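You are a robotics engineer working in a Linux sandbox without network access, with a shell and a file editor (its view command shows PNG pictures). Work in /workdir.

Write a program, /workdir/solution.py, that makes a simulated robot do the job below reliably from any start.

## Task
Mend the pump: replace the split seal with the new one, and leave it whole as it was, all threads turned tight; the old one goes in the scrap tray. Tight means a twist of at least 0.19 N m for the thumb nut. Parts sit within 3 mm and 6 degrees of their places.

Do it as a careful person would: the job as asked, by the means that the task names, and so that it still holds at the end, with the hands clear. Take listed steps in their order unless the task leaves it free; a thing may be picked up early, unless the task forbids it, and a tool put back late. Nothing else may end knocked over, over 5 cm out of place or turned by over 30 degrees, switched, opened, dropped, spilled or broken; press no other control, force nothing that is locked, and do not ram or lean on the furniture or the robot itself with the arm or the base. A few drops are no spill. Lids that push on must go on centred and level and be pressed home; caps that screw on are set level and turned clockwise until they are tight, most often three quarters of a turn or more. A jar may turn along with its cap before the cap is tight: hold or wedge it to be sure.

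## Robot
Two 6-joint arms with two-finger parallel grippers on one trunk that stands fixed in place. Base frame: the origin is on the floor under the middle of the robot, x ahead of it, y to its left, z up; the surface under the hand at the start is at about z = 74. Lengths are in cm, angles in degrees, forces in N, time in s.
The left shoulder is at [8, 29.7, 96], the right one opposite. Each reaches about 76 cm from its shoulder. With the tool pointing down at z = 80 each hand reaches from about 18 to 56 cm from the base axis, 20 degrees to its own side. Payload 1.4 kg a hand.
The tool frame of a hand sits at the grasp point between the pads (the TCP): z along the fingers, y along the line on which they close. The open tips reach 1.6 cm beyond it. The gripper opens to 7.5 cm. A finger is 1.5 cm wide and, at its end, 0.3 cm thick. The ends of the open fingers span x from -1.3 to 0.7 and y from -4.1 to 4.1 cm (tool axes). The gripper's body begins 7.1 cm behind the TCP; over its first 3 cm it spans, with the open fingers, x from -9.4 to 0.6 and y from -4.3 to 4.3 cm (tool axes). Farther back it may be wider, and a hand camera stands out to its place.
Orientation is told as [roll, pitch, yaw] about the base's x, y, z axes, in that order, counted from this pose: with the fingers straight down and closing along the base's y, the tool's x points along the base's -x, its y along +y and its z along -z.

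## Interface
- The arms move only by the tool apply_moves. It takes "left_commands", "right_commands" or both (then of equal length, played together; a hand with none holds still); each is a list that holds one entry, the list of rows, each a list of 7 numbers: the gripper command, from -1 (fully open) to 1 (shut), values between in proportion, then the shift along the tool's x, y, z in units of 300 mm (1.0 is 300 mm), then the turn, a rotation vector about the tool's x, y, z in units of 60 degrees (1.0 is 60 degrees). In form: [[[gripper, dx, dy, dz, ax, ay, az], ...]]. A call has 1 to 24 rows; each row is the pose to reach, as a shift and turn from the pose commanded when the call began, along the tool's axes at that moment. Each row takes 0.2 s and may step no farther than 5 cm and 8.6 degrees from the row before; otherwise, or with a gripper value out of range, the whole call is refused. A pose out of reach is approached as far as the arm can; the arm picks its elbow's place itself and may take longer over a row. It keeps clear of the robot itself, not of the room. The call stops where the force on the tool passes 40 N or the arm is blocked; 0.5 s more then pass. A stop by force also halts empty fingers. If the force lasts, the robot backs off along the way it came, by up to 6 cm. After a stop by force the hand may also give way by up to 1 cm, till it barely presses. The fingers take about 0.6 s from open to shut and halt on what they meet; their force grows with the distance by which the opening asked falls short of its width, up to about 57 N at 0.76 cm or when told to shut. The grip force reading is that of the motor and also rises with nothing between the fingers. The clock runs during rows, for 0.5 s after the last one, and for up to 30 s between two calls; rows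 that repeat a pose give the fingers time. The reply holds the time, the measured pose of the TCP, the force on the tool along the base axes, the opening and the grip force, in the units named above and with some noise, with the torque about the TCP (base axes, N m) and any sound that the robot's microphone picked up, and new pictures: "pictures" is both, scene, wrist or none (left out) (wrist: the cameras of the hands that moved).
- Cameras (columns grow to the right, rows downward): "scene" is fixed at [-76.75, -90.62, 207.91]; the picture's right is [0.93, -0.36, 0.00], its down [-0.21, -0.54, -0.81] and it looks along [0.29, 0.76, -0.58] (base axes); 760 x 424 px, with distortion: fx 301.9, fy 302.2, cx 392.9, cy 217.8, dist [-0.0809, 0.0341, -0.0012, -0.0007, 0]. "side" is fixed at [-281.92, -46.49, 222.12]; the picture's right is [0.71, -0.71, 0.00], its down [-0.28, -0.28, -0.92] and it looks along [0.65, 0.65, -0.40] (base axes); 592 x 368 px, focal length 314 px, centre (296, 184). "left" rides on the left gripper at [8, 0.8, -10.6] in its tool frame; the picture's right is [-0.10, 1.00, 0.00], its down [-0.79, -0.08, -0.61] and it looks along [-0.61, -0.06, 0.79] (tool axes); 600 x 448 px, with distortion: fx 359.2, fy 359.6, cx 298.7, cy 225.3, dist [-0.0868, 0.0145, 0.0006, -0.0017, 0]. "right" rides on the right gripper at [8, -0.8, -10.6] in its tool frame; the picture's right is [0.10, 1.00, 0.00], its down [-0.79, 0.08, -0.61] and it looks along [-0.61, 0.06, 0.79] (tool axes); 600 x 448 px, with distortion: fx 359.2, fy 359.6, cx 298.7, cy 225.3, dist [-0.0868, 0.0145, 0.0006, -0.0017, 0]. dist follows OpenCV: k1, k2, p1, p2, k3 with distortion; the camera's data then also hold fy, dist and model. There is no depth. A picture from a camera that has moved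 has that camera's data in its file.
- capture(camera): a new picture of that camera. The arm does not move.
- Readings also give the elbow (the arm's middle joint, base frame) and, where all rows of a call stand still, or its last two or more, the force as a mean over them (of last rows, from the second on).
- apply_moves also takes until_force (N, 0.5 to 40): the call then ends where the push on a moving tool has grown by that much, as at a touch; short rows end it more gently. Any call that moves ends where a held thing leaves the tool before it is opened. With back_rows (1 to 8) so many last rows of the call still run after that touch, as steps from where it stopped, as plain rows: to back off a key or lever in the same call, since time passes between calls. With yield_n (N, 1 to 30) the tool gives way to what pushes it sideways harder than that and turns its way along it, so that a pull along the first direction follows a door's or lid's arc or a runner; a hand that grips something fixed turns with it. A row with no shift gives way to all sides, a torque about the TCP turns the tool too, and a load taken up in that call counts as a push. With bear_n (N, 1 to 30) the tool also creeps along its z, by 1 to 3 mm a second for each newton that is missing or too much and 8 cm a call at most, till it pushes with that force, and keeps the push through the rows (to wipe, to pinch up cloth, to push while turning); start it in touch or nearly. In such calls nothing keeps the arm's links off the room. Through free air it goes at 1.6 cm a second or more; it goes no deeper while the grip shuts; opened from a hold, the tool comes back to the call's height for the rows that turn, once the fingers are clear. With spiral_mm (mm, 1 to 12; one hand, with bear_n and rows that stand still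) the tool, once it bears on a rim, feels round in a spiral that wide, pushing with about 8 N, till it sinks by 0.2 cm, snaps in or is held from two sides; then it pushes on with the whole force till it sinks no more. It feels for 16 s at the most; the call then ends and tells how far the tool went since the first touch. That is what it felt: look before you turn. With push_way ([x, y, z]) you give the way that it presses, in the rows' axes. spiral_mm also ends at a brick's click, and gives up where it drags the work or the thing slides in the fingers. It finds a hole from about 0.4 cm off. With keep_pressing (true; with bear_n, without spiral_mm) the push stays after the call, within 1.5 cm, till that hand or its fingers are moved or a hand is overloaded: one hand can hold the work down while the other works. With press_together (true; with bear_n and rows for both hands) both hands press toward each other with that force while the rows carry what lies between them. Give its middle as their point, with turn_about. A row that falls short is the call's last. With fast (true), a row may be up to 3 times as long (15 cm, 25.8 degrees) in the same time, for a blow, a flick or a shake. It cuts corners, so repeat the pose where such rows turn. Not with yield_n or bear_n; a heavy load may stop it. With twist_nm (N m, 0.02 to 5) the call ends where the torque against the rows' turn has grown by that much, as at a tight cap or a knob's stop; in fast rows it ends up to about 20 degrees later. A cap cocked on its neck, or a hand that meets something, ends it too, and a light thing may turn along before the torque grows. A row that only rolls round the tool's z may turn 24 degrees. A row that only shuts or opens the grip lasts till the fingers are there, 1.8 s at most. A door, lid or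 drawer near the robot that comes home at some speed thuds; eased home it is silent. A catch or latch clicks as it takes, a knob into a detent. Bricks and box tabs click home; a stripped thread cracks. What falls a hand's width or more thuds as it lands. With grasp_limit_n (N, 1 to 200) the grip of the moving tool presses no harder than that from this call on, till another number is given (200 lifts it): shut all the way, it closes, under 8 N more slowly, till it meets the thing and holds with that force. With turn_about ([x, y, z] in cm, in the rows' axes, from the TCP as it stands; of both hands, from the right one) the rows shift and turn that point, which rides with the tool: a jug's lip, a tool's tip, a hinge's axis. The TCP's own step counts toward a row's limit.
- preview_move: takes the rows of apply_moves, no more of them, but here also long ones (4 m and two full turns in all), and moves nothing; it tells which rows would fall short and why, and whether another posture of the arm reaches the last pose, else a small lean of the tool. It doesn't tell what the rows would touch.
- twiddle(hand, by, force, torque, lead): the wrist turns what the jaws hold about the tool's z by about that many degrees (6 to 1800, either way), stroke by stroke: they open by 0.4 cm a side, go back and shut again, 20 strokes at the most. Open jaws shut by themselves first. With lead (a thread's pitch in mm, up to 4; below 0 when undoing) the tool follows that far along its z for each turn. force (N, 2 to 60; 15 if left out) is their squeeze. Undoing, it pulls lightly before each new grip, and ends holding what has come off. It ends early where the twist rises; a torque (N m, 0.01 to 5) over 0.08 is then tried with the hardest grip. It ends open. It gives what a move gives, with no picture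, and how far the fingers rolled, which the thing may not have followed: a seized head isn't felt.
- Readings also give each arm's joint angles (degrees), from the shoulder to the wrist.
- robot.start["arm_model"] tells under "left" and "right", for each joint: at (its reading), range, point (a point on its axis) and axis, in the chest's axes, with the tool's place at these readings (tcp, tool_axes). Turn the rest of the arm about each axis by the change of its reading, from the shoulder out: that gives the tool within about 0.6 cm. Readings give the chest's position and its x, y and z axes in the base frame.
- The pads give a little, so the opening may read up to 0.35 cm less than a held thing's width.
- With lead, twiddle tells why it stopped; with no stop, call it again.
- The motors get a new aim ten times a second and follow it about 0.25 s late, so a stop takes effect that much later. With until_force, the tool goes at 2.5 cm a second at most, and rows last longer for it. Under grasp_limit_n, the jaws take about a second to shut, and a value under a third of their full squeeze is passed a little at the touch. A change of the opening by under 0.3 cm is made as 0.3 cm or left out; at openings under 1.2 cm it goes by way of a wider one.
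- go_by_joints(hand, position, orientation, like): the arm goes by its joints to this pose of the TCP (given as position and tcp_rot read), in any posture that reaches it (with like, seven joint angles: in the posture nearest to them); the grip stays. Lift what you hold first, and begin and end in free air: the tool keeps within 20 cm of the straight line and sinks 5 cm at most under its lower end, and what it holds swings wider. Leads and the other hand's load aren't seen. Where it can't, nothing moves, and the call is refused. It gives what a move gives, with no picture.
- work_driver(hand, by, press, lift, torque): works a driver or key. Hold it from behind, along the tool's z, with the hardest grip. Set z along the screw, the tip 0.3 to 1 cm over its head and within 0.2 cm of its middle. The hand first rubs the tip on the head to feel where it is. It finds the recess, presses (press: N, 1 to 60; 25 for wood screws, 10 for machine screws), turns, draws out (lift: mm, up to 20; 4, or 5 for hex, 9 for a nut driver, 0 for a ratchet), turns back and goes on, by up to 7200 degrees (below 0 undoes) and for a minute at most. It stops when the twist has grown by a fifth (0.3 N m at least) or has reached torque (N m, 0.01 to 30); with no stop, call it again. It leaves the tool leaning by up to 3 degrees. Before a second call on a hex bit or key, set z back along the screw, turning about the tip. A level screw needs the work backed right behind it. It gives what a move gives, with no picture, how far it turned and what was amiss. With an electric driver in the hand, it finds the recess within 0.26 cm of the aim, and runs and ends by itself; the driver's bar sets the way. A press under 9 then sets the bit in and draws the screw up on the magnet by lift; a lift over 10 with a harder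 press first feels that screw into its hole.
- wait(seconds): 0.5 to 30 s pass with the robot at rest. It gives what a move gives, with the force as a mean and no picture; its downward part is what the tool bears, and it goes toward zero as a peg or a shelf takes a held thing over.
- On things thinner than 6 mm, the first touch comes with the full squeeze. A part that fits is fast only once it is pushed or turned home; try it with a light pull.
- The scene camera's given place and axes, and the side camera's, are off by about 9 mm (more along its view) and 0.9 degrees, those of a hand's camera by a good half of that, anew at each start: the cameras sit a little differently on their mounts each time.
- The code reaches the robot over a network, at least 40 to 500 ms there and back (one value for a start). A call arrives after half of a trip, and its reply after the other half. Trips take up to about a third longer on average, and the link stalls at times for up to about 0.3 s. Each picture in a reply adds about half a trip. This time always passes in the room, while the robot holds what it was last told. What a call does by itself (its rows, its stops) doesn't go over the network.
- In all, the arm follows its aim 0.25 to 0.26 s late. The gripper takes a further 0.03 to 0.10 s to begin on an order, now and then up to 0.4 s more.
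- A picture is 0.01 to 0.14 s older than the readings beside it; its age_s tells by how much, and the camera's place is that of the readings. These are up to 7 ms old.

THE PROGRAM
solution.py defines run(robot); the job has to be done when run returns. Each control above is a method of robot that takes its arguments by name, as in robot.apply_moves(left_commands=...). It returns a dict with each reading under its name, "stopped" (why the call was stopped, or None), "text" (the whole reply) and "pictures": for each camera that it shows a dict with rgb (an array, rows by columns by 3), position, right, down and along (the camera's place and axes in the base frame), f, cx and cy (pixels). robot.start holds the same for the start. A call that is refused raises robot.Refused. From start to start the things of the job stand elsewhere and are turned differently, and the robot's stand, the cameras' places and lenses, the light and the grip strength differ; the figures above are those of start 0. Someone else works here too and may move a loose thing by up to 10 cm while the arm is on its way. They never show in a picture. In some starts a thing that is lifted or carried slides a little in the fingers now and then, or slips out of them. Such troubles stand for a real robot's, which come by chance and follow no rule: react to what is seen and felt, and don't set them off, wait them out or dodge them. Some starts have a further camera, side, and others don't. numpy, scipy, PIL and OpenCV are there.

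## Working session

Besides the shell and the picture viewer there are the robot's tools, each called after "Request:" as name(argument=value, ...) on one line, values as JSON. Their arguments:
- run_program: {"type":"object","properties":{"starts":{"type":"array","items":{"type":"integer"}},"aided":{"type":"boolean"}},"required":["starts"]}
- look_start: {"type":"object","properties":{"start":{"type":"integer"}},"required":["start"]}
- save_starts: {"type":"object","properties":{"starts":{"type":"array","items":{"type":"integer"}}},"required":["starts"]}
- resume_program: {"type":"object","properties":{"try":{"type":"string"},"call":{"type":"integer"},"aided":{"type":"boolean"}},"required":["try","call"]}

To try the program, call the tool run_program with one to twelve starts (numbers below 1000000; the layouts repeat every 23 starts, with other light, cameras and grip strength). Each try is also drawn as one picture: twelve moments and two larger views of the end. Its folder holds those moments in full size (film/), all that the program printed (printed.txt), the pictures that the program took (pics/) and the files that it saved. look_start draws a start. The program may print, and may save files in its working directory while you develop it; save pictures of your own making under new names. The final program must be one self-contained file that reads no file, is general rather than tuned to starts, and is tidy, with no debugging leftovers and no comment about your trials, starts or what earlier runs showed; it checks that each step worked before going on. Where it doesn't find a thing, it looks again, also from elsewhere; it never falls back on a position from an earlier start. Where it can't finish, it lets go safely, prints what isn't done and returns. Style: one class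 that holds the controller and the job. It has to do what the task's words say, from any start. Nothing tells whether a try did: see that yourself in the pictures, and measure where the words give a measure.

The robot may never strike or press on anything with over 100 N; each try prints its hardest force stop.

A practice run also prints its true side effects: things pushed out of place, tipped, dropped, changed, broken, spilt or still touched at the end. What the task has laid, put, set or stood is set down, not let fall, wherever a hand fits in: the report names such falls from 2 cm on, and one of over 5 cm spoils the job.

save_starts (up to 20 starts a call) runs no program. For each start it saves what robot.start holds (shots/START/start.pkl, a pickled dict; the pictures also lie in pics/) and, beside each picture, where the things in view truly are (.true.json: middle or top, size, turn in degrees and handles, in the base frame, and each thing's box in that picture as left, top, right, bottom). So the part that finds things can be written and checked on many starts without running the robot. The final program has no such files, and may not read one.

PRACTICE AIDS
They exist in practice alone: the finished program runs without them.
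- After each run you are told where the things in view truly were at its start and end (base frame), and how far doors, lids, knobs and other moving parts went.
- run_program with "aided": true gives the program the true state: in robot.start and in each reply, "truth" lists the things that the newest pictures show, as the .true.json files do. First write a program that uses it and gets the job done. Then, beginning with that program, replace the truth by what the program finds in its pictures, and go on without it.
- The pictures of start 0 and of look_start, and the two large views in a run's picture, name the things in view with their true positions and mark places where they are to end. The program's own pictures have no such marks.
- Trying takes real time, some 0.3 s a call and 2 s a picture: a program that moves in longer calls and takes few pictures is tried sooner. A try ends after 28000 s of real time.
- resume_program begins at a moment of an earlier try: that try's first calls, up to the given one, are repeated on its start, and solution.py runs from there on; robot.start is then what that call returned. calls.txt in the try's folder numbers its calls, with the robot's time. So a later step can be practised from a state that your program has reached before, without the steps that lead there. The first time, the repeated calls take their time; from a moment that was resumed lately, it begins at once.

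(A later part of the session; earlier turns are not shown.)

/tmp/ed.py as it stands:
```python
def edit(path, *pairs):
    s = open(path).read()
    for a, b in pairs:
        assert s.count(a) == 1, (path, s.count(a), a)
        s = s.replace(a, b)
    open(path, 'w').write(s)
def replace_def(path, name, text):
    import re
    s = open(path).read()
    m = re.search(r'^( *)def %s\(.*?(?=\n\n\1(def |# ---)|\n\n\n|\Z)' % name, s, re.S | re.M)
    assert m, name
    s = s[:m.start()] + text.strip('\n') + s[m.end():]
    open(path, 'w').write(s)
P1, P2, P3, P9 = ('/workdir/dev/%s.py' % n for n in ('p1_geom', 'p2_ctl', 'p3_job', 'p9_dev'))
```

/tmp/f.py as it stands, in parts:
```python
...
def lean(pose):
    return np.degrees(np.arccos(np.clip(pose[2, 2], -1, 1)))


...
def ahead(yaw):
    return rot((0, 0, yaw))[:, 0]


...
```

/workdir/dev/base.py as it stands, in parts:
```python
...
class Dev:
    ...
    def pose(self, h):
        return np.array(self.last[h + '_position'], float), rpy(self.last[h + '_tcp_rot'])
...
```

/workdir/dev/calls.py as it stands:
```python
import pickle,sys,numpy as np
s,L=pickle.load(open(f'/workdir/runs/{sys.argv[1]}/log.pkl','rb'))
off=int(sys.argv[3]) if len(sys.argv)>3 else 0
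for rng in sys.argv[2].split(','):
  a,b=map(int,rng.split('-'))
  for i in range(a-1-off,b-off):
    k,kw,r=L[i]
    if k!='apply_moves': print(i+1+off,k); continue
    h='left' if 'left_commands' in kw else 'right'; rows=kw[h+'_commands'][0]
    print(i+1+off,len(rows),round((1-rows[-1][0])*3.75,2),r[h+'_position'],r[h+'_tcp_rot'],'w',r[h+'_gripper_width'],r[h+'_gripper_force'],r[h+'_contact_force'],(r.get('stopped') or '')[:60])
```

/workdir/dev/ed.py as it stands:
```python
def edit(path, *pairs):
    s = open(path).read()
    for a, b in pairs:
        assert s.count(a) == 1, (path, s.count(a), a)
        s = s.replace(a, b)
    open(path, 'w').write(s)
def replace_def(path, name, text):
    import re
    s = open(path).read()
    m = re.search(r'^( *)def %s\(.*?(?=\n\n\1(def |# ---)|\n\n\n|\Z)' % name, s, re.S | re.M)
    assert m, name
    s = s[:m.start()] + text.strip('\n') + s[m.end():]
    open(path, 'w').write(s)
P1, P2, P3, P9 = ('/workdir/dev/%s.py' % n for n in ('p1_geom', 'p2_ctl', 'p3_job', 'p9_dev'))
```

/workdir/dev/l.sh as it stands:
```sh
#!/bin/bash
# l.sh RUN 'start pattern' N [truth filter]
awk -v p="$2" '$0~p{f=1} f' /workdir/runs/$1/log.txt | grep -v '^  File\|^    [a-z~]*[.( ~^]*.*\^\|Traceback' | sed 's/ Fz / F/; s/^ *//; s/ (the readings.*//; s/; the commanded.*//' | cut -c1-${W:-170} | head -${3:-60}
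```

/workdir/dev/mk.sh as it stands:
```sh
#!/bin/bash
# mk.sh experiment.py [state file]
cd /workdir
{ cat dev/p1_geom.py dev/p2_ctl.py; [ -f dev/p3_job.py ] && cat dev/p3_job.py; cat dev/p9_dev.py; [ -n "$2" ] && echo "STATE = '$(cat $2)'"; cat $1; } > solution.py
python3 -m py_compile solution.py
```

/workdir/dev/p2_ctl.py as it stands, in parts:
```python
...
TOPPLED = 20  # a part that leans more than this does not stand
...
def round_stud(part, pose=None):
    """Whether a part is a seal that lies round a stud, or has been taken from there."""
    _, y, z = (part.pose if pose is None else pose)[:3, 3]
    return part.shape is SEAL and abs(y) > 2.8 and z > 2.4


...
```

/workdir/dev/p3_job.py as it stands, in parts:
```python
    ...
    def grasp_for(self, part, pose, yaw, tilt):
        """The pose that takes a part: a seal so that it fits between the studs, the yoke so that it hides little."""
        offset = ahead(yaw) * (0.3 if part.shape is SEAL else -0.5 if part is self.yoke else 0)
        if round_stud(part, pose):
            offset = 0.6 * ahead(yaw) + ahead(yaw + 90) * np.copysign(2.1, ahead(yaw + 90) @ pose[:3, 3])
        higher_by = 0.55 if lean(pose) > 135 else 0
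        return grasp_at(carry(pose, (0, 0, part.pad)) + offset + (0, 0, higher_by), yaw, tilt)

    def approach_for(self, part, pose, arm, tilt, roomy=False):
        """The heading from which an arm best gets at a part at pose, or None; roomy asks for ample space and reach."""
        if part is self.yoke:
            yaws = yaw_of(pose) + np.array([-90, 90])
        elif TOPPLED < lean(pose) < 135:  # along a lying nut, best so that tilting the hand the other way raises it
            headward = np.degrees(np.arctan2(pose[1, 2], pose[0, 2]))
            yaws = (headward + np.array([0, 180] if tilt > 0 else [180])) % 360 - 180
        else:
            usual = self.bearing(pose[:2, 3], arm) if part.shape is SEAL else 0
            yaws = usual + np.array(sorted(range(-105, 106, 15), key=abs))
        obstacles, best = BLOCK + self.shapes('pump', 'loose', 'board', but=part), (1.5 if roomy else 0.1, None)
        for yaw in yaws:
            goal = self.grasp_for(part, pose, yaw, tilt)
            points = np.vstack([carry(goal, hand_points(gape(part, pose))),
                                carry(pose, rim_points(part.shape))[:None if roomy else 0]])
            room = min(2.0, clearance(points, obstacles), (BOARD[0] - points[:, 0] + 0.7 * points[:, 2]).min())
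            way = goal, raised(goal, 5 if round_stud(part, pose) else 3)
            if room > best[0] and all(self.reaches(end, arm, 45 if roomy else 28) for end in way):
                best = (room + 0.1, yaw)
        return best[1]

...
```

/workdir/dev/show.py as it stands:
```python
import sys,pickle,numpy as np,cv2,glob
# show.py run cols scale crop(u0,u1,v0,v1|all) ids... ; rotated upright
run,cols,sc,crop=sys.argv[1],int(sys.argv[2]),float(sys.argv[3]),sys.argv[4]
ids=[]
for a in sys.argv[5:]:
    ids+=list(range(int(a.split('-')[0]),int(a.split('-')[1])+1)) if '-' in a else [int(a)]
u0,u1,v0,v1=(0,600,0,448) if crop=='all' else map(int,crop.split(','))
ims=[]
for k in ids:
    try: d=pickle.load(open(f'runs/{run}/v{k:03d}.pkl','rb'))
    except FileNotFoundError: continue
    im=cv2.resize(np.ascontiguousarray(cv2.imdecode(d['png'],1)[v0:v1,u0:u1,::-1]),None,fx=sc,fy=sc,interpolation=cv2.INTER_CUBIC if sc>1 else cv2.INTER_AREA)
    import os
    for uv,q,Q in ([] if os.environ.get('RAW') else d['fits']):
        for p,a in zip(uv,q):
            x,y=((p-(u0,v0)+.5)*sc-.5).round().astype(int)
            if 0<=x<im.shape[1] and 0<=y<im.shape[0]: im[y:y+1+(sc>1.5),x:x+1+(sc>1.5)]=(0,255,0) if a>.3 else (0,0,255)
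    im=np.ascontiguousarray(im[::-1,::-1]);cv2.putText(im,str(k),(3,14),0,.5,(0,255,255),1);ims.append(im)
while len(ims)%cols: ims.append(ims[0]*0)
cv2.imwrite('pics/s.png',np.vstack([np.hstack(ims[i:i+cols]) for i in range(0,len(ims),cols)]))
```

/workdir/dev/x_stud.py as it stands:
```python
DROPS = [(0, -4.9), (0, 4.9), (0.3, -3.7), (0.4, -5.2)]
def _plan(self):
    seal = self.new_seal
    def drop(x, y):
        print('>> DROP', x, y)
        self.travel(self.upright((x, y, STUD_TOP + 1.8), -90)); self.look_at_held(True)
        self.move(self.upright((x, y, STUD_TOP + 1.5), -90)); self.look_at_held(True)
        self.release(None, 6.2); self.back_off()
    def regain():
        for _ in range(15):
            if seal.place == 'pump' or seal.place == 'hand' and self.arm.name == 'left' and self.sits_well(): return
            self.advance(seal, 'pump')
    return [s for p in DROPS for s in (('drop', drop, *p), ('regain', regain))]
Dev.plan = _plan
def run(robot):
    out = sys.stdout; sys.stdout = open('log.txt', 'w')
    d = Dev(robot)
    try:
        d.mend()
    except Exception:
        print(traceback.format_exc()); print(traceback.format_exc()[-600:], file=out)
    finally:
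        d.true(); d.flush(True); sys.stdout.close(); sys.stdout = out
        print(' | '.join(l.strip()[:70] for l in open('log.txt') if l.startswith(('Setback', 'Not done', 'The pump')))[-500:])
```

```bash
cd /workdir && sed -n 420,690p dev/p3_job.py
```

```text
    def take_barrel(self, part):
        """The piston's rod carries the cylinder, the spacer and the guide bush, so that they stay together."""
        self.reach_onto(carry(part.pose, (0, 0, part.pad)), 0, TILT, 3.4, (4, 1.8, 0))
        self.grip(part)
        self.arm.grip = self.with_stroke(STROKE)
        for force in (0, 2, 4):
            self.move(self.upright((0, 0, SPIGOT_TOP + 1.5), 0), pace=0.7, touching=True, push=force)
            if self.look_at_held(True)[2, 3] > SPIGOT_TOP + 0.7:
                return self.move(self.upright((-8, 0, SPIGOT_TOP + 1.5), 0), pace=2)
        raise Setback('the cylinder does not come off')

    def start_barrel(self, part):
        """Brings the held cylinder in between the studs from the front, and onto the spigot."""
        for x in (-8, 0):
            (self.travel if x else self.move)(self.upright((x, 0, SPIGOT_TOP + 1.6), 0))
            self.look_at_held(True)
        self.start_onto(np.array([0, 0, SPIGOT_TOP]), 0, 0.5)
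        self.lower_barrel(part)

    def lower_barrel(self, part):
        """Pushes the piston home by its rod, and then the cylinder by the guide bush."""
        if part.place == 'loose':
            self.reach_onto(carry(part.pose, (0, 0, part.pad)), 0, TILT, 3.4, (4, 1.8, 0))
            self.grip(part)
        self.arm.burden, self.arm.grip = 0.0, self.with_stroke(0)
        goal = self.upright(part.seat[:3, 3], 0)
        self.move(goal, pace=0.5, touching=True)
        for force in (3, 7, 12):
            self.press(goal, force)
            self.note('piston', self.held_pose()[:3, 3])
        self.release('loose', 3.0)
        if self.height_on_pump(part, part.seat[2, 3] + 0.3, 0.4) > part.seat[2, 3] + 0.15:
            on_bush = grasp_at(carry(part.seat, (0.3, 0, 8.2)), 0)
            self.move(on_bush, pace=0.5, touching=True)
            for force in (5, 12):
                self.press(on_bush, force)
        self.rise(4)
        if self.height_on_pump(part, part.seat[2, 3] + 0.2, 0.3) > part.seat[2, 3] + 0.35:
            raise Setback('the cylinder does not go down')
        part.place, part.pose = 'pump', part.seat

    # ------------------------------------------------------------ the seals

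    def seal_grasp(self, seal, height, roll=0.0):
        """The pose with the pads at a height beside a seal on the pump, rolled about its middle."""
        middle, x, y = carry(seal.pose, (0, 0, 0.5)), 0, 0
        if lean(seal.pose) > ASKEW:
            x, y = middle[0], np.clip(middle[1], -1.0, 1.1)
            roll = np.clip(10 - 5 * abs(x), 4, 8) * np.clip(3 * seal.pose[0, 2], -1, 1)
        grasp = grasp_at((x, y + SEAL_Y, height), -90, SEAL_TILT - 5.5 * y)
        return frame(middle, rot((0, roll, 0))) @ frame(-middle) @ grasp

    def rock_seal(self, seal, top):
        """Rocks the clamped seal up the spigot until the pads are above top; tells whether it has come free before.

        A straight pull would lift the pump. Once it is out of its seat, the seal gives in the jaws.
        """
        firm = self.arm.width - 0.12
        for count in range(24):
            start = self.pad()[2]
            rocked = waypoint(self.aim(self.seal_grasp(seal, start, 7 * (-1) ** count)), push=4 + count // 3)
            stuck = self.follow([rocked] * 3, touching=True) and self.arm.width > firm
            self.jolts += 1
            seal.pose = raised(seal.pose, self.pad()[2] - start)
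            self.note('rock', self.pad())
            if not stuck or self.pad()[2] > top:
                return not stuck
        return False

    def take_seal(self, seal):
        """The studs let the fingers reach only the top edge of a seated seal, so it is taken anew half way up."""
        if self.pad()[2] > 12 or norm(self.pad()[:2]) > 2.5:
            self.reach_onto((0, SEAL_Y, 4.3), -90, SEAL_TILT, 7.0, (12, 5))
        self.move(self.seal_grasp(seal, 7.5), pace=1, opening=7.0)
        for _ in range(5):
            height, askew = self.height_on_pump(seal, seal.pose[2, 3]), lean(seal.pose) > ASKEW
            seated, low = height < 3.9 and not askew, 4.3 if askew else max(4.3, height + 0.4)
            for z in (6.4 + 0.8 * askew, low)[int(self.pad()[2] < 7):]:
                self.move(self.seal_grasp(seal, z), pace=0.7, touching=z < 6)
                self.look(True)
            self.clamp(seal, 40, SEAL_SQUEEZE - 0.2 * askew, 0.6 + 0.5 * askew)
            seal.place, depth = 'loose', self.pad() - seal.pose[:3, 3]
            if askew or self.rock_seal(seal, self.pad()[2] + 4.15 - height if seated else 7):
                self.rise(1.5, 0.4, touching=True)
                self.move(self.seal_grasp(seal, 10), pace=0.7)
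                left = colour_share(self.look(), seal.colour, contour(2.0, SPIGOT_TOP - 0.3)[:, :3])
                self.note('left on pump', [left])
                if left < 0.15:
                    seal.pose = frame(self.pad() - depth, seal.pose[:3, :3])
                    self.hold(seal)
                    self.look_at_held(True)
                    return self.move(raised(self.tool(), STUD_TOP + 2.5 - self.pad()[2]), pace=2)
            else:
                self.follow([waypoint(self.aim(self.seal_grasp(seal, self.pad()[2])))] * 3, touching=True)
            self.set_jaws(7.0)
            self.move(self.seal_grasp(seal, min(self.pad()[2], 7.5)), pace=1, touching=True)
        raise Setback(f'the {seal.name} does not come off')

    def start_seal(self, seal):
        """Lays a seal into the spigot's chamfer; let go off the middle, it would tip across the spigot."""
        self.travel(self.upright((0, 0, STUD_TOP + 1.5), -90))
        for height, pace in ((9, 2), (SPIGOT_TOP + 0.9, 1)):
            self.look_at_held(True)
            self.check_hold()
            self.move(self.upright((0, 0, height), -90), pace=pace)
        self.line_up(np.array([0, 0, SPIGOT_TOP]))
        caught = SPIGOT_TOP - 0.13
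        for depth in (-0.2, 0.05, 0.3, 0.55):
            self.lower_to(SPIGOT_TOP - depth)
            foot = self.look_at_held(True)[:3, 3]
            for _ in range(3):
                if norm(foot[:2]) > 0.12 and foot[2] > caught:
                    self.follow([waypoint(self.by_wrist(-0.7 * foot[:2]))] * 2, touching=True)
                    foot = self.look_at_held(True)[:3, 3]
            if foot[2] < caught:
                break
        self.release('loose', 6.2)
        self.height_on_pump(seal, seal.pose[2, 3])

    def press_point(self, seal):
        """Where the fingertips bear on a seal, toward its higher end, and the opening that sets them on its face."""
        top, (slope_x, slope_y, level) = carry(seal.pose, (0, 0, 1)), seal.pose[:3, 2]
        y = np.clip(top[1] - 0.2 - 5 * slope_y, -1.1, 0.8)
        half = np.sqrt(max(2.2 ** 2 - (y - top[1]) ** 2, 1) * (1 - slope_x ** 2))
        height = top[2] + (abs(slope_x) * half - slope_y * (y - top[1])) / level
        beside_spigot = height < SPIGOT_TOP + 0.6
        return np.array([0 if beside_spigot else top[0], y, height]), max(2 * half - 0.3, 3.8 * beside_spigot)

    def press_seal(self, seal):
        """Presses a seal home with the fingertips, on both sides of the spigot; one that is stuck is taken off."""
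        if self.pad()[2] > 12 or norm(self.pad()[:2]) > 2.5:
            self.reach_onto((0, SEAL_Y, SPIGOT_TOP + 3.5), -90, SEAL_TILT, 4.1, (9, 2.5))
        drift, home = np.zeros(3), False
        for force in (2, 4, 7, 10, 13, 17, 22, 26, 26, 28):
            if norm(carry(seal.pose, (0, 0, 0.5))[:2]) > 0.6 or lean(seal.pose) > ASKEW:
                break
            point, opening = self.press_point(seal)
            goal = frame(point - drift, attitude(-90, TILT - 5 * point[1])) @ frame(-TIP)
            self.move(raised(goal, 0.9), pace=0.7, touching=True)
            self.set_jaws(opening)
            self.look(True)
            self.move(goal, pace=0.5, touching=True)
            drift += 0.7 * (carry(self.tool(), TIP) - point) * (1, 1, 0)
            self.note('tips', carry(self.tool(), TIP))
            self.follow([waypoint(self.aim(goal), push=-force * share) for share in (0.4, 0.7, 1, 1)], touching=True)
            self.note('tips', carry(self.tool(), TIP))
            self.jolts += 1
            self.move(raised(goal, 0.9), pace=0.5, touching=True)
            home = self.height_on_pump(seal, seal.pose[2, 3]) < seal.seat[2, 3] + 0.2
            if home and force > 20:
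                break
        if not home and seal.pose[2, 3] > 3.7:
            return self.take_seal(seal)
        self.move(self.seal_grasp(seal, 8), self.seal_grasp(seal, STUD_TOP + 2.5))
        if not home:
            raise Setback('the new seal does not go home')
        seal.place, seal.pose = 'pump', seal.seat

    # ------------------------------------------------------------ the whole job

    def advance(self, part, place):
        """Takes the next step that brings a part nearer to a place."""
        take, start, finish = (self.take_seal, self.start_seal, self.press_seal) if part.shape is SEAL else \
            (self.unscrew, self.start_nut, self.run_down) if part.shape is NUT else \
            (self.take_yoke, self.start_yoke, self.lower_yoke) if part is self.yoke else \
            (self.take_barrel, self.start_barrel, self.lower_barrel)
        arm = self.arms['right' if place == 'tray' else 'left']
        self.note(f'>> {part.name}: {part.place} -> {place}', [])
        if part.place is None:
            self.find(part)
        elif part.place == 'board':
            self.fetch(part, arm)
        elif part.place != 'hand':
            self.use(self.arms['left'])
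            (finish if place == 'pump' else take)(part)
        elif place == 'tray' and self.arm is arm:
            self.scrap()
        elif place == 'pump' and self.arm is arm and self.sits_well():
            start(part)
        else:
            self.set_aside()

    def bring(self, part, place):
        for _ in range(15):
            if part.place == place:
                return
            self.advance(part, place)
        raise Setback(f'the {part.name} does not get to the {place}')

    def tighten_both(self):
        """Tightens the nuts in turn until neither gives more than the play of the hand."""
        self.use(self.arms['left'])
        for count in range(5):
            if max([self.tighten(nut) for nut in self.nuts]) < 50 and count:
                return
        raise Setback('the nuts do not stay tight')

    def back_off(self):
        """Frees the hand, lifts it and makes sure where the pump and the held part are."""
        arm = self.arm
        if not arm.held:
            self.set_jaws(min(OPEN, arm.width + 1.2))
        if arm.held is self.barrel and norm(self.held_pose()[:2, 3]) < 5:
            arm.grip = self.with_stroke(STROKE)
            self.move(*(self.upright((x, 0, SPIGOT_TOP + 1.6), 0) for x in (0, -8)), pace=1, touching=True)
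        elif arm.held is not self.barrel:
            self.rise(np.clip(ROD_TOP + 2.5 - self.pad()[2], 1, 20 if norm(self.pad()[:2]) < 8 else 3), touching=True)
        if not self.register(self.snapshot(), 5):
            self.find_pump()
        if arm.held:
            self.look_at_held()

    def start_afresh(self):
        """Lays down what the hand holds, and looks for the pump as if it had been moved."""
        if self.arm.held:
            self.set_aside()
        self.jolts += 100
        self.find_pump()

    def attempt(self, step, *arguments):
        """Makes a step, and again after a setback."""
        for count in range(ATTEMPTS):
            try:
                if count:
                    self.back_off()
                if count and count % 2 == 0:
                    self.start_afresh()
                return step(*arguments)
            except Setback as setback:
                print(f'Setback: {setback}.')
                if count == ATTEMPTS - 1:
                    raise

    def plan(self):
        """The job's steps: what each achieves, and the method that makes it with its arguments."""
        return [('find the pump', self.use, self.arms['left']),
                *((f'find the {part.name}', self.bring, part, 'board') for part in (self.new_seal, self.tray)),
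                *((f'take off the {part.name}', self.bring, part, 'board')
                  for part in (*self.nuts, self.yoke, self.barrel, self.old_seal)),
                *((f'fit the {part.name}', self.bring, part, 'pump')
                  for part in (self.new_seal, self.barrel, self.yoke, *self.nuts[::-1])),
                ('tighten the nuts', self.tighten_both),
                ('put the old seal in the scrap tray', self.bring, self.old_seal, 'tray')]

    def mend(self):
        """Does the job. If a step cannot be made, it tells what is left and lays down what it holds."""
        steps = self.plan()
        try:
            while steps:
                self.attempt(*steps[0][1:])
                steps.pop(0)
            print('The pump is mended, and the old seal lies in the scrap tray.')
        except Setback:
            print('Not done: ' + '; '.join(step[0] for step in steps) + '.')
            with suppress(Setback):
                self.back_off()
            with suppress(Setback):
                if self.arm.held:
                    self.set_aside()
        with suppress(Setback):
            self.park()


def run(robot):
    PumpMender(robot).mend()
```

```bash
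cd /workdir && grep -n "def round_stud" -B2 -A 24 dev/p1_geom.py; grep -n "STUD_RESTS" dev/p1_geom.py dev/p2_ctl.py; grep -n "def spot_on_board" -A 50 dev/p2_ctl.py; ls runs | tail -12
```

```text
dev/p1_geom.py:251:STUD_RESTS = [frame((x, side * y, z), rot((-side * tilt, 0, 0)))
dev/p2_ctl.py:603:            fits += [self.fit_part(view, part, pose, spread(0.5, 0.5, 0.2, 3, 3, 1)) for pose in STUD_RESTS]
593:    def spot_on_board(self, part, view):
594-        """Looks for a part by its colour or, if it has none, by its edges. A seal may also lie round a stud."""
595-        others = self.others(part)
596-        yaws = range(0, 180, 12 if part is self.yoke else 30 if part is self.tray else 180)
597-        poses = places_by_colour(view, part.colour, part.shape[0].ends[1] / 2, yaws) if part.colour else \
598-            places_by_edges(view, part.shape, yaws, others)
599-        poses = [pose for pose in poses if np.all((TABLE[0] < pose[:2, 3]) & (pose[:2, 3] < TABLE[1]))
600-                 and clearance(pose[None, :3, 3], others) > 0.8]
601-        fits = [self.fit_part(view, part, pose, spread(0.8, 0.8, 0.5, 1, 1, 8)) for pose in poses]
602-        if part.shape is SEAL:
603-            fits += [self.fit_part(view, part, pose, spread(0.5, 0.5, 0.2, 3, 3, 1)) for pose in STUD_RESTS]
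604-        best = max((fit for fit in fits if fit.count > 50), key=lambda fit: fit.quality, default=None)
605-        self.note('spot ' + part.name, np.r_[gap(best.pose, np.eye(4)), best.quality, best.count] if best else [])
606-        if best and best.quality > 0.48:
607-            flat = frame(best.pose[:3, 3], rot((0, 0, yaw_of(best.pose))))
608-            part.pose, part.place = flat if lean(best.pose) < 12 else best.pose, 'board'
609-        return part.place is not None
610-
611-    def spot_on_pump(self, part, view, least=0.5):
612-        """Looks whether a lost part has dropped onto its stud or spigot; a seal may lie askew across the spigot."""
613-        near = part.shape is SEAL or norm(part.pose[:2, 3] - part.seat[:2, 3]) < 4
614-        if part is self.tray or not near or part is self.new_seal and self.old_seal.place in ('pump', 'loose'):
615-            return False
616-        fits = [self.fit_part(view, part, raised(part.seat, rise), spread(0.1, 0.1, 0.4, 3, 3, 1))
617-                for rise in (0, 0.8, 1.6, 2.4)]
618-        if part.shape is SEAL:
619-            poses = [frame(aside * ahead(yaw) + (0, 0, 4.9), rot(tilt * ahead(yaw + 90))) @ frame((0, 0, -0.5))
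620-                     for aside, tilt in ((0.2, 20), (0.7, 29), (1.2, 29)) for yaw in range(0, 360, 45)]
621-            poses += [part.pose] * bool(norm(part.pose[:3, 3] - (0, 0, 4.4)) < 2)
622-            fits += [self.fit_part(view, part, pose, spread(0.3, 0.3, 0.3, 6, 6, 1)) for pose in poses]
623-        best = max(fits, key=lambda fit: fit.quality * (fit.count > 60))
624-        self.note('on pump ' + part.name, np.r_[gap(best.pose, np.eye(4)), best.quality, best.count])
625-        if best.quality > least and best.count > 60:
626-            part.pose, part.place = best.pose, 'loose'
627-        return part.place is not None
062_start80
062_start84
062_start87
063_start72
064_start72
065_start72
066_start72
067_start72
068_start72
069_start72
070_start72
071_start72
```

```bash
cd /workdir && grep -n "def round_stud" -B2 -A 22 dev/p2_ctl.py; sed -n 245,256p dev/p1_geom.py; grep -n "ATTEMPTS\|TOPPLED\|ASKEW" dev/p1_geom.py dev/p2_ctl.py | head; W=150 dev/l.sh 071_start72 'DROP|Setback|spot new|>> ' 60 | tail -40
```

```text
34-
35-
36:def round_stud(part, pose=None):
37-    """Whether a part is a seal that lies round a stud, or has been taken from there."""
38-    _, y, z = (part.pose if pose is None else pose)[:3, 3]
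39-    return part.shape is SEAL and abs(y) > 2.8 and z > 2.4
40-
41-
42-def span(part, pose=None):
43-    """How wide a part is between the pads. A seal round a stud is taken by its wall, where it does not give."""
44-    return 0.8 if round_stud(part, pose) else part.width
45-
46-
47-def gape(part, pose=None):
48-    """The opening with which the jaws go round a part that is to be picked up."""
49-    return 2.3 if round_stud(part, pose) else min(OPEN, part.width + 2.2)
50-
51-
52-def waypoint(angles, opening=None, push=0.0):
53-    """Joint angles, the jaws' opening, and an upward force through the pads (N)."""
54-    return Record(angles=angles, opening=opening, push=push)
55-
56-
57-def grasp_at(point, yaw, tilt=TILT):
58-    return frame(point, attitude(yaw, tilt)) @ frame(-PAD)
    _port = frame((0, 0, 1.75), rot((-90 * _side, 0, 0)))
    BLOCK += [prism(0.39, 3.2, STUD_TOP, at=frame((0, _side * STUD_Y, 0)), bevel=0.13),
              prism(0.4, 4.99, 5.0, at=frame((0, _side * 0.75, 0)), rims=(1,)),
              prism(0.58, 5.7, 7.45, at=_port, rims=()), prism(1.22, 7.45, 7.78, at=_port)]
SEAL = [prism(2.6, 0, 1.0, hole=1.8, bevel=0.1)]
# How a seal may come to rest round a stud: flat on the block, or with one side on the spigot.
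STUD_RESTS = [frame((x, side * y, z), rot((-side * tilt, 0, 0)))
              for side in (-1, 1) for x in (-0.8, 0, 0.8) for y, z, tilt in ((5.2, 3.2, 0), (3.8, 4.2, 23))]
YOKE = [prism(0.8, 0, 1.0, (0.9, 5.1), bevel=0.08), prism(1.15, 0.99, 1.0, rims=(1,)),
        *(prism(0.43, 0.99, 1.0, at=frame((0, y, 0)), rims=(1,)) for y in (-STUD_Y, STUD_Y))]
NUT = [prism(0.9, 0, 0.5, rims=(0,)), prism(1.35, 0.5, 1.6, bevel=0.1), prism(0.41, 0, 1.6)]
NUT_RIMS = [prism(1.3, 0.52, 1.58)]  # glints blur them, but they tell which way a nut lies
dev/p2_ctl.py:13:ASKEW = 18  # a seal that leans more than this lies across the spigot and cannot be pressed level
dev/p2_ctl.py:17:TOPPLED = 20  # a part that leans more than this does not stand
dev/p2_ctl.py:19:ATTEMPTS = 10  # at each step of the job
dev/p2_ctl.py:465:        if fit.quality < (0.38 if lean(part.pose) < TOPPLED else 0.25) or fit.count < 25:
pick -0.1 0.13 -0.46 F-1.3 w 2.2 v127 r0.56/424
Setback: the new seal was not gripped.
truth new 0,-5.1,3.7; yoke 3.8,17.2,0.5 y-90; split -7.2,-7.7,0.5; block 0,0,7 y-90
truth new 0,-5.1,3.7; cylin -5.7,13.1,3.2; pisto -5.6,13.1,6 t1; yoke 3.8,17.2,0.5 y-90; split -7.2,-7.7,0.5; block 0,0,7 y-90
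>> new seal: None -> pump call 342 t 663.2 left
on pump new seal -0.05 -0.44 4.22 16.64 20.93 -0.74 0.07 120 F0.6 w 7.49 v129 r0.58/665
spot new seal 0.08 -5.21 3.13 -0.15 -0.35 0 0.79 138 F0.6 w 7.49 v129 r0.58/665
locate new seal -0.01 -5.26 3.08 0.01 0.01 0 0.76 126 F-1.6 w 7.49 v131 r0.64/402
truth new 0,-5.1,3.7; yoke 3.8,17.2,0.5 y-90; split -7.2,-7.7,0.5; block 0,0,7 y-90
>> new seal: board -> pump call 348 t 682.6 left
locate new seal -0.12 -5.1 3.08 -0.02 0.18 -0.03 0.77 118 F1.2 w 2.2 v132 r0.55/492
locate new seal -0.08 -5.12 3.17 -0.06 0.19 -0.03 0.76 117 F-0.9 w 2.2 v133 r0.51/471
pick 0.08 -0.29 -1.05 F-0.9 w 2.2 v133 r0.51/471
locate new seal -0.1 -5.15 3.12 0.39 -0.01 -0.03 0.59 115 F3.7 w 2.2 v134 r0.48/402
pick 0.02 -0.14 0 F3.7 w 2.2 v134 r0.48/402
held -0.62 -5.2 5.87 -0.33 1.8 -145.5 0.75 F-1.4 w 0.98 v135 r0.49/518
held -0.16 -4.49 8.4 0.85 2.5 -145.36 0.83 F-0.9 w 0.94 v136 r0.50/486
held 0.54 -4.8 11.38 -22.51 -9.9 -144.6 0.88 F-1.2 w 0.94 v137 r0.56/532
held 1.1 -5.2 16.71 -17.99 -16.49 -145.51 0.89 F0.2 w 0.94 v138 r0.56/574
sits 5 -0.04 2.08 1.15 F0.2 w 0.94 v138 r0.56/574
truth new 1.3,-5,17.3 t18; cylin -5.7,13.1,3.2; pisto -5.6,13.1,6 t1; yoke 3.8,17.2,0.5 y-90; split -7.2,-7.7,0.5; block 0,0,7 y-90
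>> new seal: hand -> pump call 363 t 707.1 left
sits 5 -0.04 2.08 1.15 F0.2 w 0.94 v138 r0.56/574
held -11.1 -14.28 3.93 -23.14 -7.45 -145 0.91 F0.0 w 0.94 v139 X0.00/0
locate new seal -11.02 -14.15 -0.05 -0.05 0.06 33.83 0.86 138 F0.5 w 2.45 v140 X0.00/0
truth new -10.9,-14.2,0.5; yoke 3.8,17.2,0.5 y-90; split -7.2,-7.7,0.5; block 0,0,7 y-90
>> new seal: board -> pump call 370 t 727.7 left
locate new seal -10.88 -14.29 0.14 0.17 -0.06 33.82 0.86 144 F-1.6 w 7.35 v141 X0.35/15
locate new seal -11.06 -14.35 0.05 0.27 -0.06 33.82 0.87 143 F1.2 w 7.35 v142 X0.00/0
pick 0.13 -0.19 -1.65 F1.2 w 7.35 v142 X0.00/0
locate new seal -11.2 -14.39 0.07 0.23 -0.16 33.82 0.86 143 F5.1 w 7.35 v143 X0.00/0
pick -0.06 -0.14 -0.01 F5.1 w 7.35 v143 X0.00/0
held -10.72 -14.36 2.64 0.04 -0.05 -87.95 0.88 F-2.3 w 4.87 v144 X0.00/0
sits 19.46 0.11 0 1.01 F-2.3 w 4.87 v144 X0.00/0
>> DROP 0 4.9
held 0.02 5.12 15.46 0 0.54 -89.6 0.86 F0.1 w 4.87 v145 r0.58/383
held 0.17 4.69 15.46 -0.2 -0.3 -90.1 0.86 F0.2 w 4.87 v146 r0.62/374
[call 384] heard: thud
truth new 0.2,4.9,3.7; yoke 3.8,17.2,0.5 y-90; split -7.2,-7.7,0.5; block 0,0,7 y-90
truth new 0.2,4.9,3.7; yoke 3.8,17.2,0.5 y-90; split -7.2,-7.7,0.5; block 0,0,7 y-90
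```

```bash
cd /workdir && python3 - <<'EOF'
exec(open('/workdir/dev/ed.py').read())
edit(P3,("""            offset = 0.6 * ahead(yaw) + ahead(yaw + 90) * np.copysign(2.1, ahead(yaw + 90) @ pose[:3, 3])
""","""            offset = 0.6 * ahead(yaw) + ahead(yaw + 90) * np.copysign(2.1, ahead(yaw + 90) @ pose[:3, 3])
            offset -= offset @ pose[:3, 2] * pose[:3, 2]
"""),
("""        elif TOPPLED < lean(pose) < 135:  # along a lying nut, best so that tilting the hand the other way raises it
""","""        elif TOPPLED < lean(pose) < 135 and not round_stud(part, pose):
            # along a lying nut, best so that tilting the hand the other way raises it
"""))
EOF
sed -i '1s/.*/DROPS = [(0.3, -3.7), (-0.2, 3.8)]/' dev/x_stud.py && dev/mk.sh dev/x_stud.py runs/063_start72/state_313.txt && echo ok
```

```text
ok
```

Request:
resume_program(try="063_start72", call=313, aided=true)

```text
start 72: the program ran to its end; ended at 1064 s after 215 calls; force stops 0; side effects: none; picture: runs/072_start72/film.png
truly, at the start (base frame, cm): new seal middle [52.9, -3.1, 75.3], turned -5.0 degrees; pump cylinder middle [44.0, 1.0, 82.2], turned -90.0 degrees; pump piston middle [44.0, 1.0, 85.0], turned -90.0 degrees; stroke spacer middle [44.0, 1.0, 82.2], turned -90.0 degrees; guide bush middle [44.0, 1.0, 86.0], turned -90.0 degrees; pump yoke middle [44.0, 1.0, 86.9], turned -90.0 degrees; thumb nut middle [44.0, 5.5, 88.2], turned -90.0 degrees; thumb nut middle [44.0, -3.5, 88.2], turned -90.0 degrees; split seal middle [44.0, 1.0, 78.5], turned -90.0 degrees; scrap tray top [53.0, -25.5, 75.2], turned -90.0 degrees; valve block middle [44.0, 1.0, 81.8], turned -90.0 degrees; service board middle [44.0, 1.0, 74.4], turned -90.0 degrees; scrap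 tray middle [53.0, -25.5, 76.2], turned -90.0 degrees
truly, at the end (base frame, cm): new seal middle [45.0, -2.6, 79.5], turned -54.0 degrees; pump cylinder middle [38.3, 14.1, 78.0], turned -90.0 degrees; pump piston middle [38.4, 14.1, 80.8], turned -90.0 degrees; stroke spacer middle [38.3, 14.1, 78.0], turned -90.0 degrees; guide bush middle [38.4, 14.1, 81.8], turned -89.0 degrees; pump yoke middle [47.8, 18.2, 75.3], turned -90.0 degrees; thumb nut middle [38.0, 27.9, 75.6], turned -112.0 degrees; split seal middle [36.8, -6.7, 75.3], turned 17.0 degrees; scrap tray top [53.0, -25.5, 75.2], turned -90.0 degrees; valve block middle [44.0, 1.0, 81.8], turned -89.0 degrees; service board middle [44.0, 1.0, 74.4], turned -90.0 degrees; pump leaflet middle [71.1, -2.4, 87.3], turned -91.0 degrees; scrap tray middle [53.0, -25.5, 76.2], turned -90.0 degrees; orange cloth middle [39.4, -47.4, 76.5], its own corners [[48.0, -44.8, 74.5], [46.2, -51.8, 74.5], [42.8, -51.5, 75.0], [33.3, -39.0, 74.5]], 26% lying open; cloth tray middle [41.0, -47.5, 75.2], turned -90.0 degrees
on.py", line 1228, in clamp
    raise Setback(f'the {part.name} was not gripped')
<run_path>.Setback: the new seal was not gripped

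During handling of the above exception, another exception occurred:

Traceback (most recent call last):
  File "solution.py", line 1987, in run
    d.mend()
    ~~~~~~^^
  File "solution.py", line 1863, in mend
    self.back_off()
    ~~~~~~~~~~~~~^^
  File "solution.py", line 1929, in back_off
    if self.fails > 9 or self.total > 18: raise RuntimeError('dev limit')
                                          ^^^^^^^^^^^^^^^^^^^^^^^^^^^^^^^
RuntimeError: dev limit

Setback: the new seal was not gripped. | Setback: the new seal was not gripped. | Setback: the new seal was not gripped. | Setback: the new seal was not gripped. | Setback: the new seal was not gripped. | Setback: the new seal was not gripped. | Setback: the new seal was not gripped. | Setback: the new seal was not gripped. | Setback: the new seal was not gripped. | Setback: the new seal was not gripped. | Not done: regain; drop; regain.
```

```bash
cd /workdir && W=130 dev/l.sh 072_start72 'DROP|Setback|spot new|>> ' 400 | cut -c1-100 | head -70; python3 dev/calls.py 072_start72 325-342 | cut -c1-170
```

```text
>> DROP 0.3 -3.7
held 0.21 -3.65 15.98 0.05 0.24 -90 0.85 F-0.4 w 4.83 v117 r0.53/209
held 0.4 -3.64 15.48 0.23 0.18 -89.84 0.87 F-1.7 w 4.83 v118 r0.58/216
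truth new 0.4,-3.8,4.6 t23; yoke 3.8,17.2,0.5 y-90; split -7.2,-7.7,0.5; block 0,0,7 y-90
truth new 0.4,-3.8,4.6 t23; yoke 3.8,17.2,0.5 y-90; split -7.2,-7.7,0.5; block 0,0,7 y-90
>> new seal: None -> pump call 321 t 624.1 left
on pump new seal -0.3 -1.02 4.16 23.99 5.08 -1.24 0.11 140 F0.1 w 7.42 v120 r0.59/691
spot new seal 0.48 -3.76 4.06 23.67 0.18 -0.03 0.75 133 F0.1 w 7.42 v120 r0.59/691
locate new seal 0.39 -3.85 3.97 23.69 0.19 0 0.73 124 F-1.8 w 7.42 v122 r0.59/413
truth new 0.4,-3.8,4.6 t23; yoke 3.8,17.2,0.5 y-90; split -7.2,-7.7,0.5; block 0,0,7 y-90
>> new seal: board -> pump call 327 t 640.1 left
locate new seal 0.39 -3.62 4.1 23.56 -0.04 -1.01 0.72 118 F1.0 w 2.17 v123 r0.60/412
locate new seal 0.4 -3.63 4.18 23.56 -0.03 -1.03 0.72 111 F0.5 w 2.17 v124 r0.56/407
pick -0.21 0.14 -1.83 F0.5 w 2.17 v124 r0.56/407
locate new seal 0.44 -3.57 3.99 23.6 0.32 -0.59 0.66 109 F1.5 w 2.17 v125 r0.52/387
pick -0.2 0.21 -0.71 F1.5 w 2.17 v125 r0.52/387
locate new seal 0.61 -3.53 4.1 23.61 0.15 -0.44 0.45 110 F0.9 w 2.17 v126 r0.45/383
pick -0.06 0.21 -0.35 F0.9 w 2.17 v126 r0.45/383
locate new seal 0.54 -3.41 3.86 23.51 0.05 -0.48 0.49 113 F1.1 w 2.17 v127 r0.42/380
pick -0.14 0.31 -0.64 F1.1 w 2.17 v127 r0.42/380
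Setback: the new seal was not gripped.
truth new 0.8,-3.7,4.6 t22; cylin -5.7,13.1,3.2; pisto -5.6,13.1,6 t1; yoke 3.8,17.2,0.5 y-90; nut -
truth new 0.8,-3.7,4.6 t22; cylin -5.7,13.1,3.2; pisto -5.6,13.1,6 t1; yoke 3.8,17.2,0.5 y-90; nut -
>> new seal: None -> pump call 343 t 666.3 left
on pump new seal -0.46 -0.69 4.53 15.2 12.48 0.32 0.15 121 F1.4 w 7.49 v129 r0.57/691
spot new seal 0.87 -3.67 4.04 22.69 5.08 -0.79 0.71 133 F1.4 w 7.49 v129 r0.57/691
locate new seal 0.73 -3.73 4.03 22.39 5.41 0.93 0.76 117 F-1.6 w 7.49 v131 r0.60/416
truth new 0.8,-3.7,4.6 t22; yoke 3.8,17.2,0.5 y-90; split -7.2,-7.7,0.5; block 0,0,7 y-90
>> new seal: board -> pump call 349 t 685.5 left
locate new seal 0.71 -3.5 4.13 22.58 4.97 -1.03 0.72 116 F0.9 w 2.2 v132 r0.56/427
locate new seal 0.77 -3.48 4.24 22.54 4.85 -1.44 0.71 117 F-0.6 w 2.2 v133 r0.50/398
pick 0.1 0.07 -1.23 F-0.6 w 2.2 v133 r0.50/398
locate new seal 0.96 -3.57 4.47 22.67 5 -1.38 0.41 113 F4.2 w 2.2 v134 r0.53/374
pick 0.11 0.1 -0.02 F4.2 w 2.2 v134 r0.53/374
Setback: the new seal was not gripped.
truth new 0.9,-3.7,4.8 t26; cylin -5.7,13.1,3.2; pisto -5.6,13.1,6 t1; yoke 3.8,17.2,0.5 y-90; nut -
truth new 0.7,-3.6,4.7 t23; cylin -5.7,13.1,3.2; pisto -5.6,13.1,6 t1; yoke 3.8,17.2,0.5 y-90; split
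>> new seal: None -> pump call 363 t 713.7 left
on pump new seal 0.04 -0.45 4.35 12.9 25.53 -2.17 0.1 118 F-1.5 w 7.49 v137 r0.57/689
spot new seal 0.81 -3.56 4.01 23.1 4.14 -0.64 0.73 133 F-1.5 w 7.49 v137 r0.57/689
locate new seal 0.65 -3.67 4.01 22.91 4.61 1.54 0.74 118 F-1.0 w 7.49 v139 r0.59/416
truth new 0.7,-3.6,4.7 t23; yoke 3.8,17.2,0.5 y-90; split -7.2,-7.7,0.5; block 0,0,7 y-90
>> new seal: board -> pump call 369 t 729.8 left
locate new seal 0.63 -3.36 4.15 22.97 4.06 -0.68 0.71 117 F1.3 w 2.2 v140 r0.57/432
locate new seal 0.59 -3.57 4.26 23 4.02 -0.95 0.73 116 F0.0 w 2.2 v141 r0.41/425
pick -0.19 -0.07 -1.87 F0.0 w 2.2 v141 r0.41/425
locate new seal 0.54 -3.53 4.45 23.07 4.06 -0.97 0.4 106 F1.6 w 2.2 v142 r0.52/392
pick -0.44 -0.03 -0.13 F1.6 w 2.2 v142 r0.52/392
locate new seal 0.51 -3.51 4.41 23.13 4.14 -0.9 0.36 107 F0.7 w 2.2 v143 r0.47/388
pick -0.43 -0.02 -0.13 F0.7 w 2.2 v143 r0.47/388
locate new seal 0.57 -3.48 4.26 23.1 4.14 -0.82 0.36 106 F1.3 w 2.2 v144 r0.52/392
pick -0.4 0.03 -0.28 F1.3 w 2.2 v144 r0.52/392
Setback: the new seal was not gripped.
truth new 1,-3.6,4.8 t28; cylin -5.7,13.1,3.2; pisto -5.6,13.1,6 t1; yoke 3.8,17.2,0.5 y-90; nut -6,
truth new 0.8,-3.5,4.7 t23; cylin -5.7,13.1,3.2; pisto -5.6,13.1,6 t1; yoke 3.8,17.2,0.5 y-90; nut -
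>> new seal: None -> pump call 385 t 756.7 left
on pump new seal -0.47 -0.67 4.49 16.84 13.76 0.36 0.14 121 F1.8 w 7.49 v146 r0.57/694
spot new seal 0.9 -3.5 4.04 23.12 4.74 -0.73 0.73 133 F1.8 w 7.49 v146 r0.57/694
locate new seal 0.74 -3.61 4.04 22.89 5.18 1.4 0.73 113 F-2.2 w 7.49 v148 r0.59/426
truth new 0.8,-3.5,4.7 t23; yoke 3.8,17.2,0.5 y-90; split -7.2,-7.7,0.5; block 0,0,7 y-90
>> new seal: board -> pump call 391 t 775.6 left
locate new seal 0.73 -3.3 4.15 23.08 4.45 -1.75 0.72 117 F2.0 w 2.31 v149 r0.57/431
locate new seal 0.73 -3.3 4.17 23.04 4.52 -1.7 0.74 116 F0.5 w 2.31 v150 r0.57/409
pick 0.1 -0.03 -1.16 F0.5 w 2.31 v150 r0.57/409
locate new seal 0.93 -3.36 4.39 23.22 4.45 -1.82 0.43 114 F4.2 w 2.31 v151 r0.51/387
pick 0.1 0.09 -0.21 F4.2 w 2.31 v151 r0.51/387
Setback: the new seal was not gripped.
truth new 1.1,-3.6,4.6 t23; cylin -5.7,13.1,3.2; pisto -5.6,13.1,6 t1; yoke 3.8,17.2,0.5 y-90; nut -
truth new 1,-3.6,4.6 t22; cylin -5.7,13.1,3.2; pisto -5.6,13.1,6 t1; yoke 3.8,17.2,0.5 y-90; split -
>> new seal: None -> pump call 405 t 803.5 leftTraceback (most recent call last):
  File "/workdir/dev/calls.py", line 7, in <module>
    k,kw,r=L[i]
           ~^^^
IndexError: list index out of range
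```

```bash
cd /workdir && python3 dev/calls.py 072_start72 330-342 313 | cut -c1-200; python3 dev/show.py 072_start72 3 0.7 all 123 125 127 132 134 142
```

```text
330 capture
331 2 2.3 [46.64, -4.08, 82.75] [-2.7, 14.6, 64.3] w 2.17 0.0 [6.2, -2.5, 0.5] 
332 capture
333 3 2.3 [46.67, -4.04, 81.4] [-2.8, 14.6, 64.1] w 2.17 0.2 [-0.2, 0.3, 1.5] 
334 capture
335 2 2.3 [46.74, -3.94, 81.14] [-2.7, 14.6, 64.1] w 2.17 0.0 [-0.7, 0.7, 0.9] 
336 capture
337 2 2.3 [46.78, -3.89, 81.19] [-2.6, 14.8, 64.0] w 2.17 0.1 [-6.3, 3.1, 1.1] 
338 capture
339 7 0.0 [46.8, -3.97, 81.31] [-2.7, 14.8, 64.0] w 0.1 0.0 [2.9, -2.2, -0.7] 
340 2 2.3 [46.83, -4.03, 81.51] [-2.8, 14.8, 63.9] w 2.27 0.1 [-4.1, 2.8, -0.9] 
341 2 3.47 [46.84, -4.09, 81.56] [-2.9, 14.8, 63.8] w 3.5 0.0 [-2.1, 1.1, -1.3] 
342 10 3.47 [47.74, -5.05, 94.36] [-9.1, 15.7, 62.7] w 3.5 0.0 [-4.4, 1.8, -1.4] 
```

View /workdir/pics/s.png

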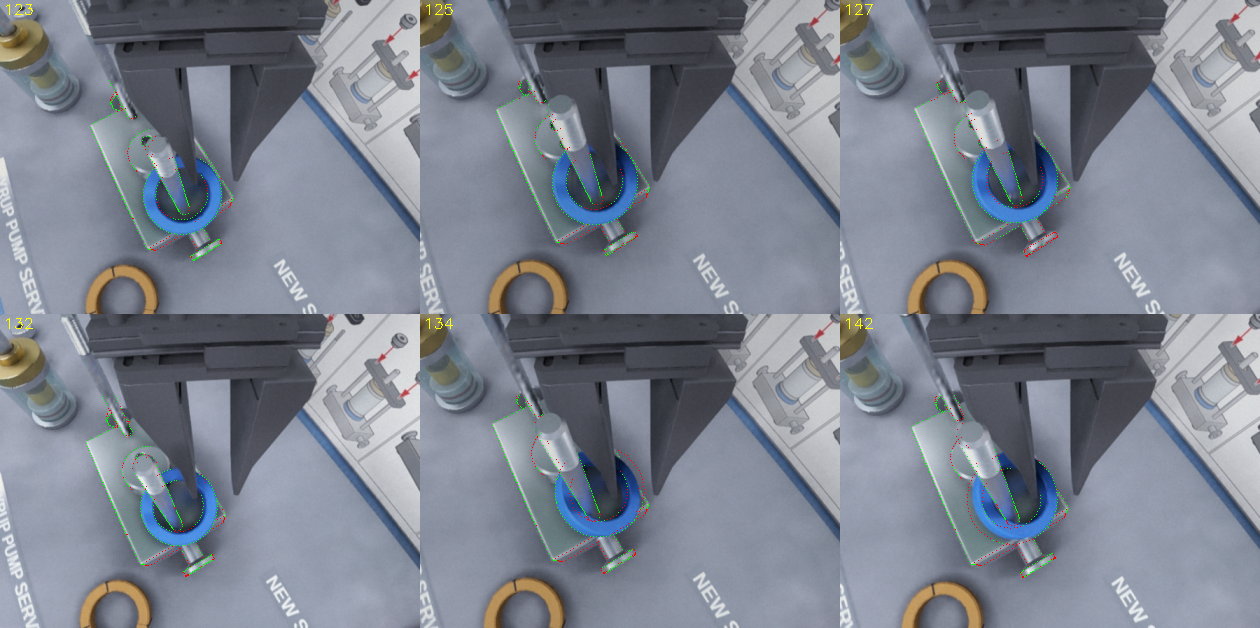

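```bash
cd /workdir && python3 dev/calls.py 072_start72 330-527 313 2>/dev/null | grep " 7 0.0 " | cut -c1-120; grep -n "^PAD\|^TIP\|pad=" dev/p1_geom.py dev/p2_ctl.py; grep -n "self.new_seal = " -B3 -A10 dev/p2_ctl.py; W=130 dev/l.sh 072_start72 'DROP' 400 | grep -B1 -A1 Setback | cut -c1-50 | grep -v "^--\|Setback" | paste - - 
```

```text
339 7 0.0 [46.8, -3.97, 81.31] [-2.7, 14.8, 64.0] w 0.1 0.0 [2.9, -2.2, -0.7] 
357 7 0.0 [46.71, -3.77, 81.22] [-1.9, 15.5, 64.6] w 0.0 0.6 [0.0, 0.2, -0.7] 
381 7 0.0 [46.76, -3.75, 81.24] [-2.5, 15.6, 64.7] w 0.0 29.7 [-1.4, 0.0, 0.6] 
399 7 0.0 [46.97, -3.59, 81.46] [-2.1, 14.8, 64.6] w 0.0 43.6 [-0.4, 1.0, 1.0] 
423 7 0.0 [47.09, -3.79, 81.39] [-2.2, 15.5, 64.6] w 0.0 4.3 [0.9, -1.5, 0.5] 
441 7 0.0 [47.01, -3.95, 81.24] [-1.9, 15.6, 64.6] w 0.0 43.3 [1.8, -0.6, 0.4] 
465 7 0.0 [47.45, -4.31, 81.79] [-3.4, 15.2, 64.1] w 0.0 0.1 [2.3, -2.2, 0.2] 
483 7 0.0 [47.06, -3.91, 81.3] [-2.2, 14.9, 64.9] w 0.0 43.4 [-3.3, 1.1, -1.6] 
505 7 0.0 [47.28, -3.82, 81.3] [-2.9, 15.4, 65.1] w 0.0 42.2 [4.1, -2.9, 0.1] 
527 7 0.0 [47.11, -3.64, 81.62] [-2.6, 15.2, 64.4] w 0.0 26.8 [-2.3, 1.9, -0.4] 
dev/p2_ctl.py:15:PAD = np.array([-0.1, 0, 0.95])  # the middle of the pads' ends, in the tool frame
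dev/p2_ctl.py:16:TIP = np.array([0.55, 0, 1.58])  # the fingers' lowest corner
dev/p2_ctl.py:27:def make_part(name, shape, seat=(0, 0, 0), width=0.0, pad=0.0, spot=(0, 0), weight=0.0, colour=None, place='pump'):
dev/p2_ctl.py:32:    return Record(name=name, shape=shape, seat=frame(seat), pose=frame(seat), width=width, pad=pad, spot=spot,
71-        self.yoke = make_part('yoke', YOKE, (0, 0, 11.6), 3.3, 1.0, (1, 17), 0.4)
72-        self.barrel = make_part('cylinder', BARREL, (0, 0, 4.2), 1.2, 10.1, (-8, 13), 2.8)
73-        self.old_seal = make_part('old seal', SEAL, (0, 0, 3.2), 5.1, 0.95, (-10, -8), colour='orange')
74:        self.new_seal = make_part('new seal', SEAL, (0, 0, 3.2), 5.1, 0.95, (-2, -14), colour='blue', place=None)
75-        self.tray = make_part('scrap tray', TRAY, colour='red', place=None)
76-        self.parts = [*self.nuts, self.yoke, self.barrel, self.old_seal, self.new_seal, self.tray]
77-
78-    def make_arm(self, name):
79-        model, chest = self.readings['arm_model'][name], np.array(self.readings['chest position'])
80-        axes = np.array(model['axis'])[JOINTS]
81-        tool = frame(chest + model['tcp'], Rotation.from_matrix(np.transpose(model['tool_axes'])).as_matrix())
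82-        chain = Record(at=np.array(model['at'])[JOINTS], range=np.array(model['range'])[JOINTS], tool=tool,
83-                       points=chest + np.array(model['point'])[JOINTS], axes=axes / norm(axes, axis=1)[:, None])
84-        chain.range[2, 0] = 20  # the elbow is kept bent
pick -0.14 0.31 -0.64 F1.1 w 2.17 v127 r0.42/380	truth new 0.8,-3.7,4.6 t22; cylin -5.7,13.1,3.2; p
pick 0.11 0.1 -0.02 F4.2 w 2.2 v134 r0.53/374	truth new 0.9,-3.7,4.8 t26; cylin -5.7,13.1,3.2; p
pick -0.4 0.03 -0.28 F1.3 w 2.2 v144 r0.52/392	truth new 1,-3.6,4.8 t28; cylin -5.7,13.1,3.2; pis
pick 0.1 0.09 -0.21 F4.2 w 2.31 v151 r0.51/387	truth new 1.1,-3.6,4.6 t23; cylin -5.7,13.1,3.2; p
pick -0.27 0.27 -0.72 F2.0 w 2.2 v161 r0.49/402	truth new 1.1,-3.8,4.6 t22; cylin -5.7,13.1,3.2; p
pick -0.02 0.18 0.01 F2.1 w 2.2 v168 r0.52/365	truth new 1,-3.9,4.6 t22; cylin -5.7,13.1,3.2; pis
pick -0.14 0.38 -0.67 F1.1 w 2.2 v178 r0.45/370	truth new 0.9,-3.9,4.6 t23; cylin -5.7,13.1,3.2; p
pick 0.16 0.11 0.02 F1.2 w 2.2 v185 r0.52/358	truth new 1,-3.8,4.6 t22; cylin -5.7,13.1,3.2; pis
pick -0.03 0.1 -0.17 F3.0 w 2.34 v194 X0.28/379	truth new 1,-3.6,4.7 t23; cylin -5.7,13.1,3.2; pis
pick -0.09 0.34 -0.82 F0.8 w 2.2 v203 r0.45/399	Not done: regain; drop; regain.
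self.clamp(part, 40 if part is self.barrel else 30	
```

```bash
cd /workdir && python3 - <<'EOF'
exec(open('/workdir/dev/ed.py').read())
edit(P3,("""            offset = 0.6 * ahead(yaw) + ahead(yaw + 90) * np.copysign(2.1, ahead(yaw + 90) @ pose[:3, 3])
""","""            along = 0.6 if lean(pose) < 12 else -0.2
            offset = along * ahead(yaw) + ahead(yaw + 90) * np.copysign(2.1, ahead(yaw + 90) @ pose[:3, 3])
"""))
EOF
dev/mk.sh dev/x_stud.py runs/063_start72/state_313.txt && sed -i 's/self.fails > 9 or/self.fails > 4 or/' solution.py && echo ok
```

```text
ok
```

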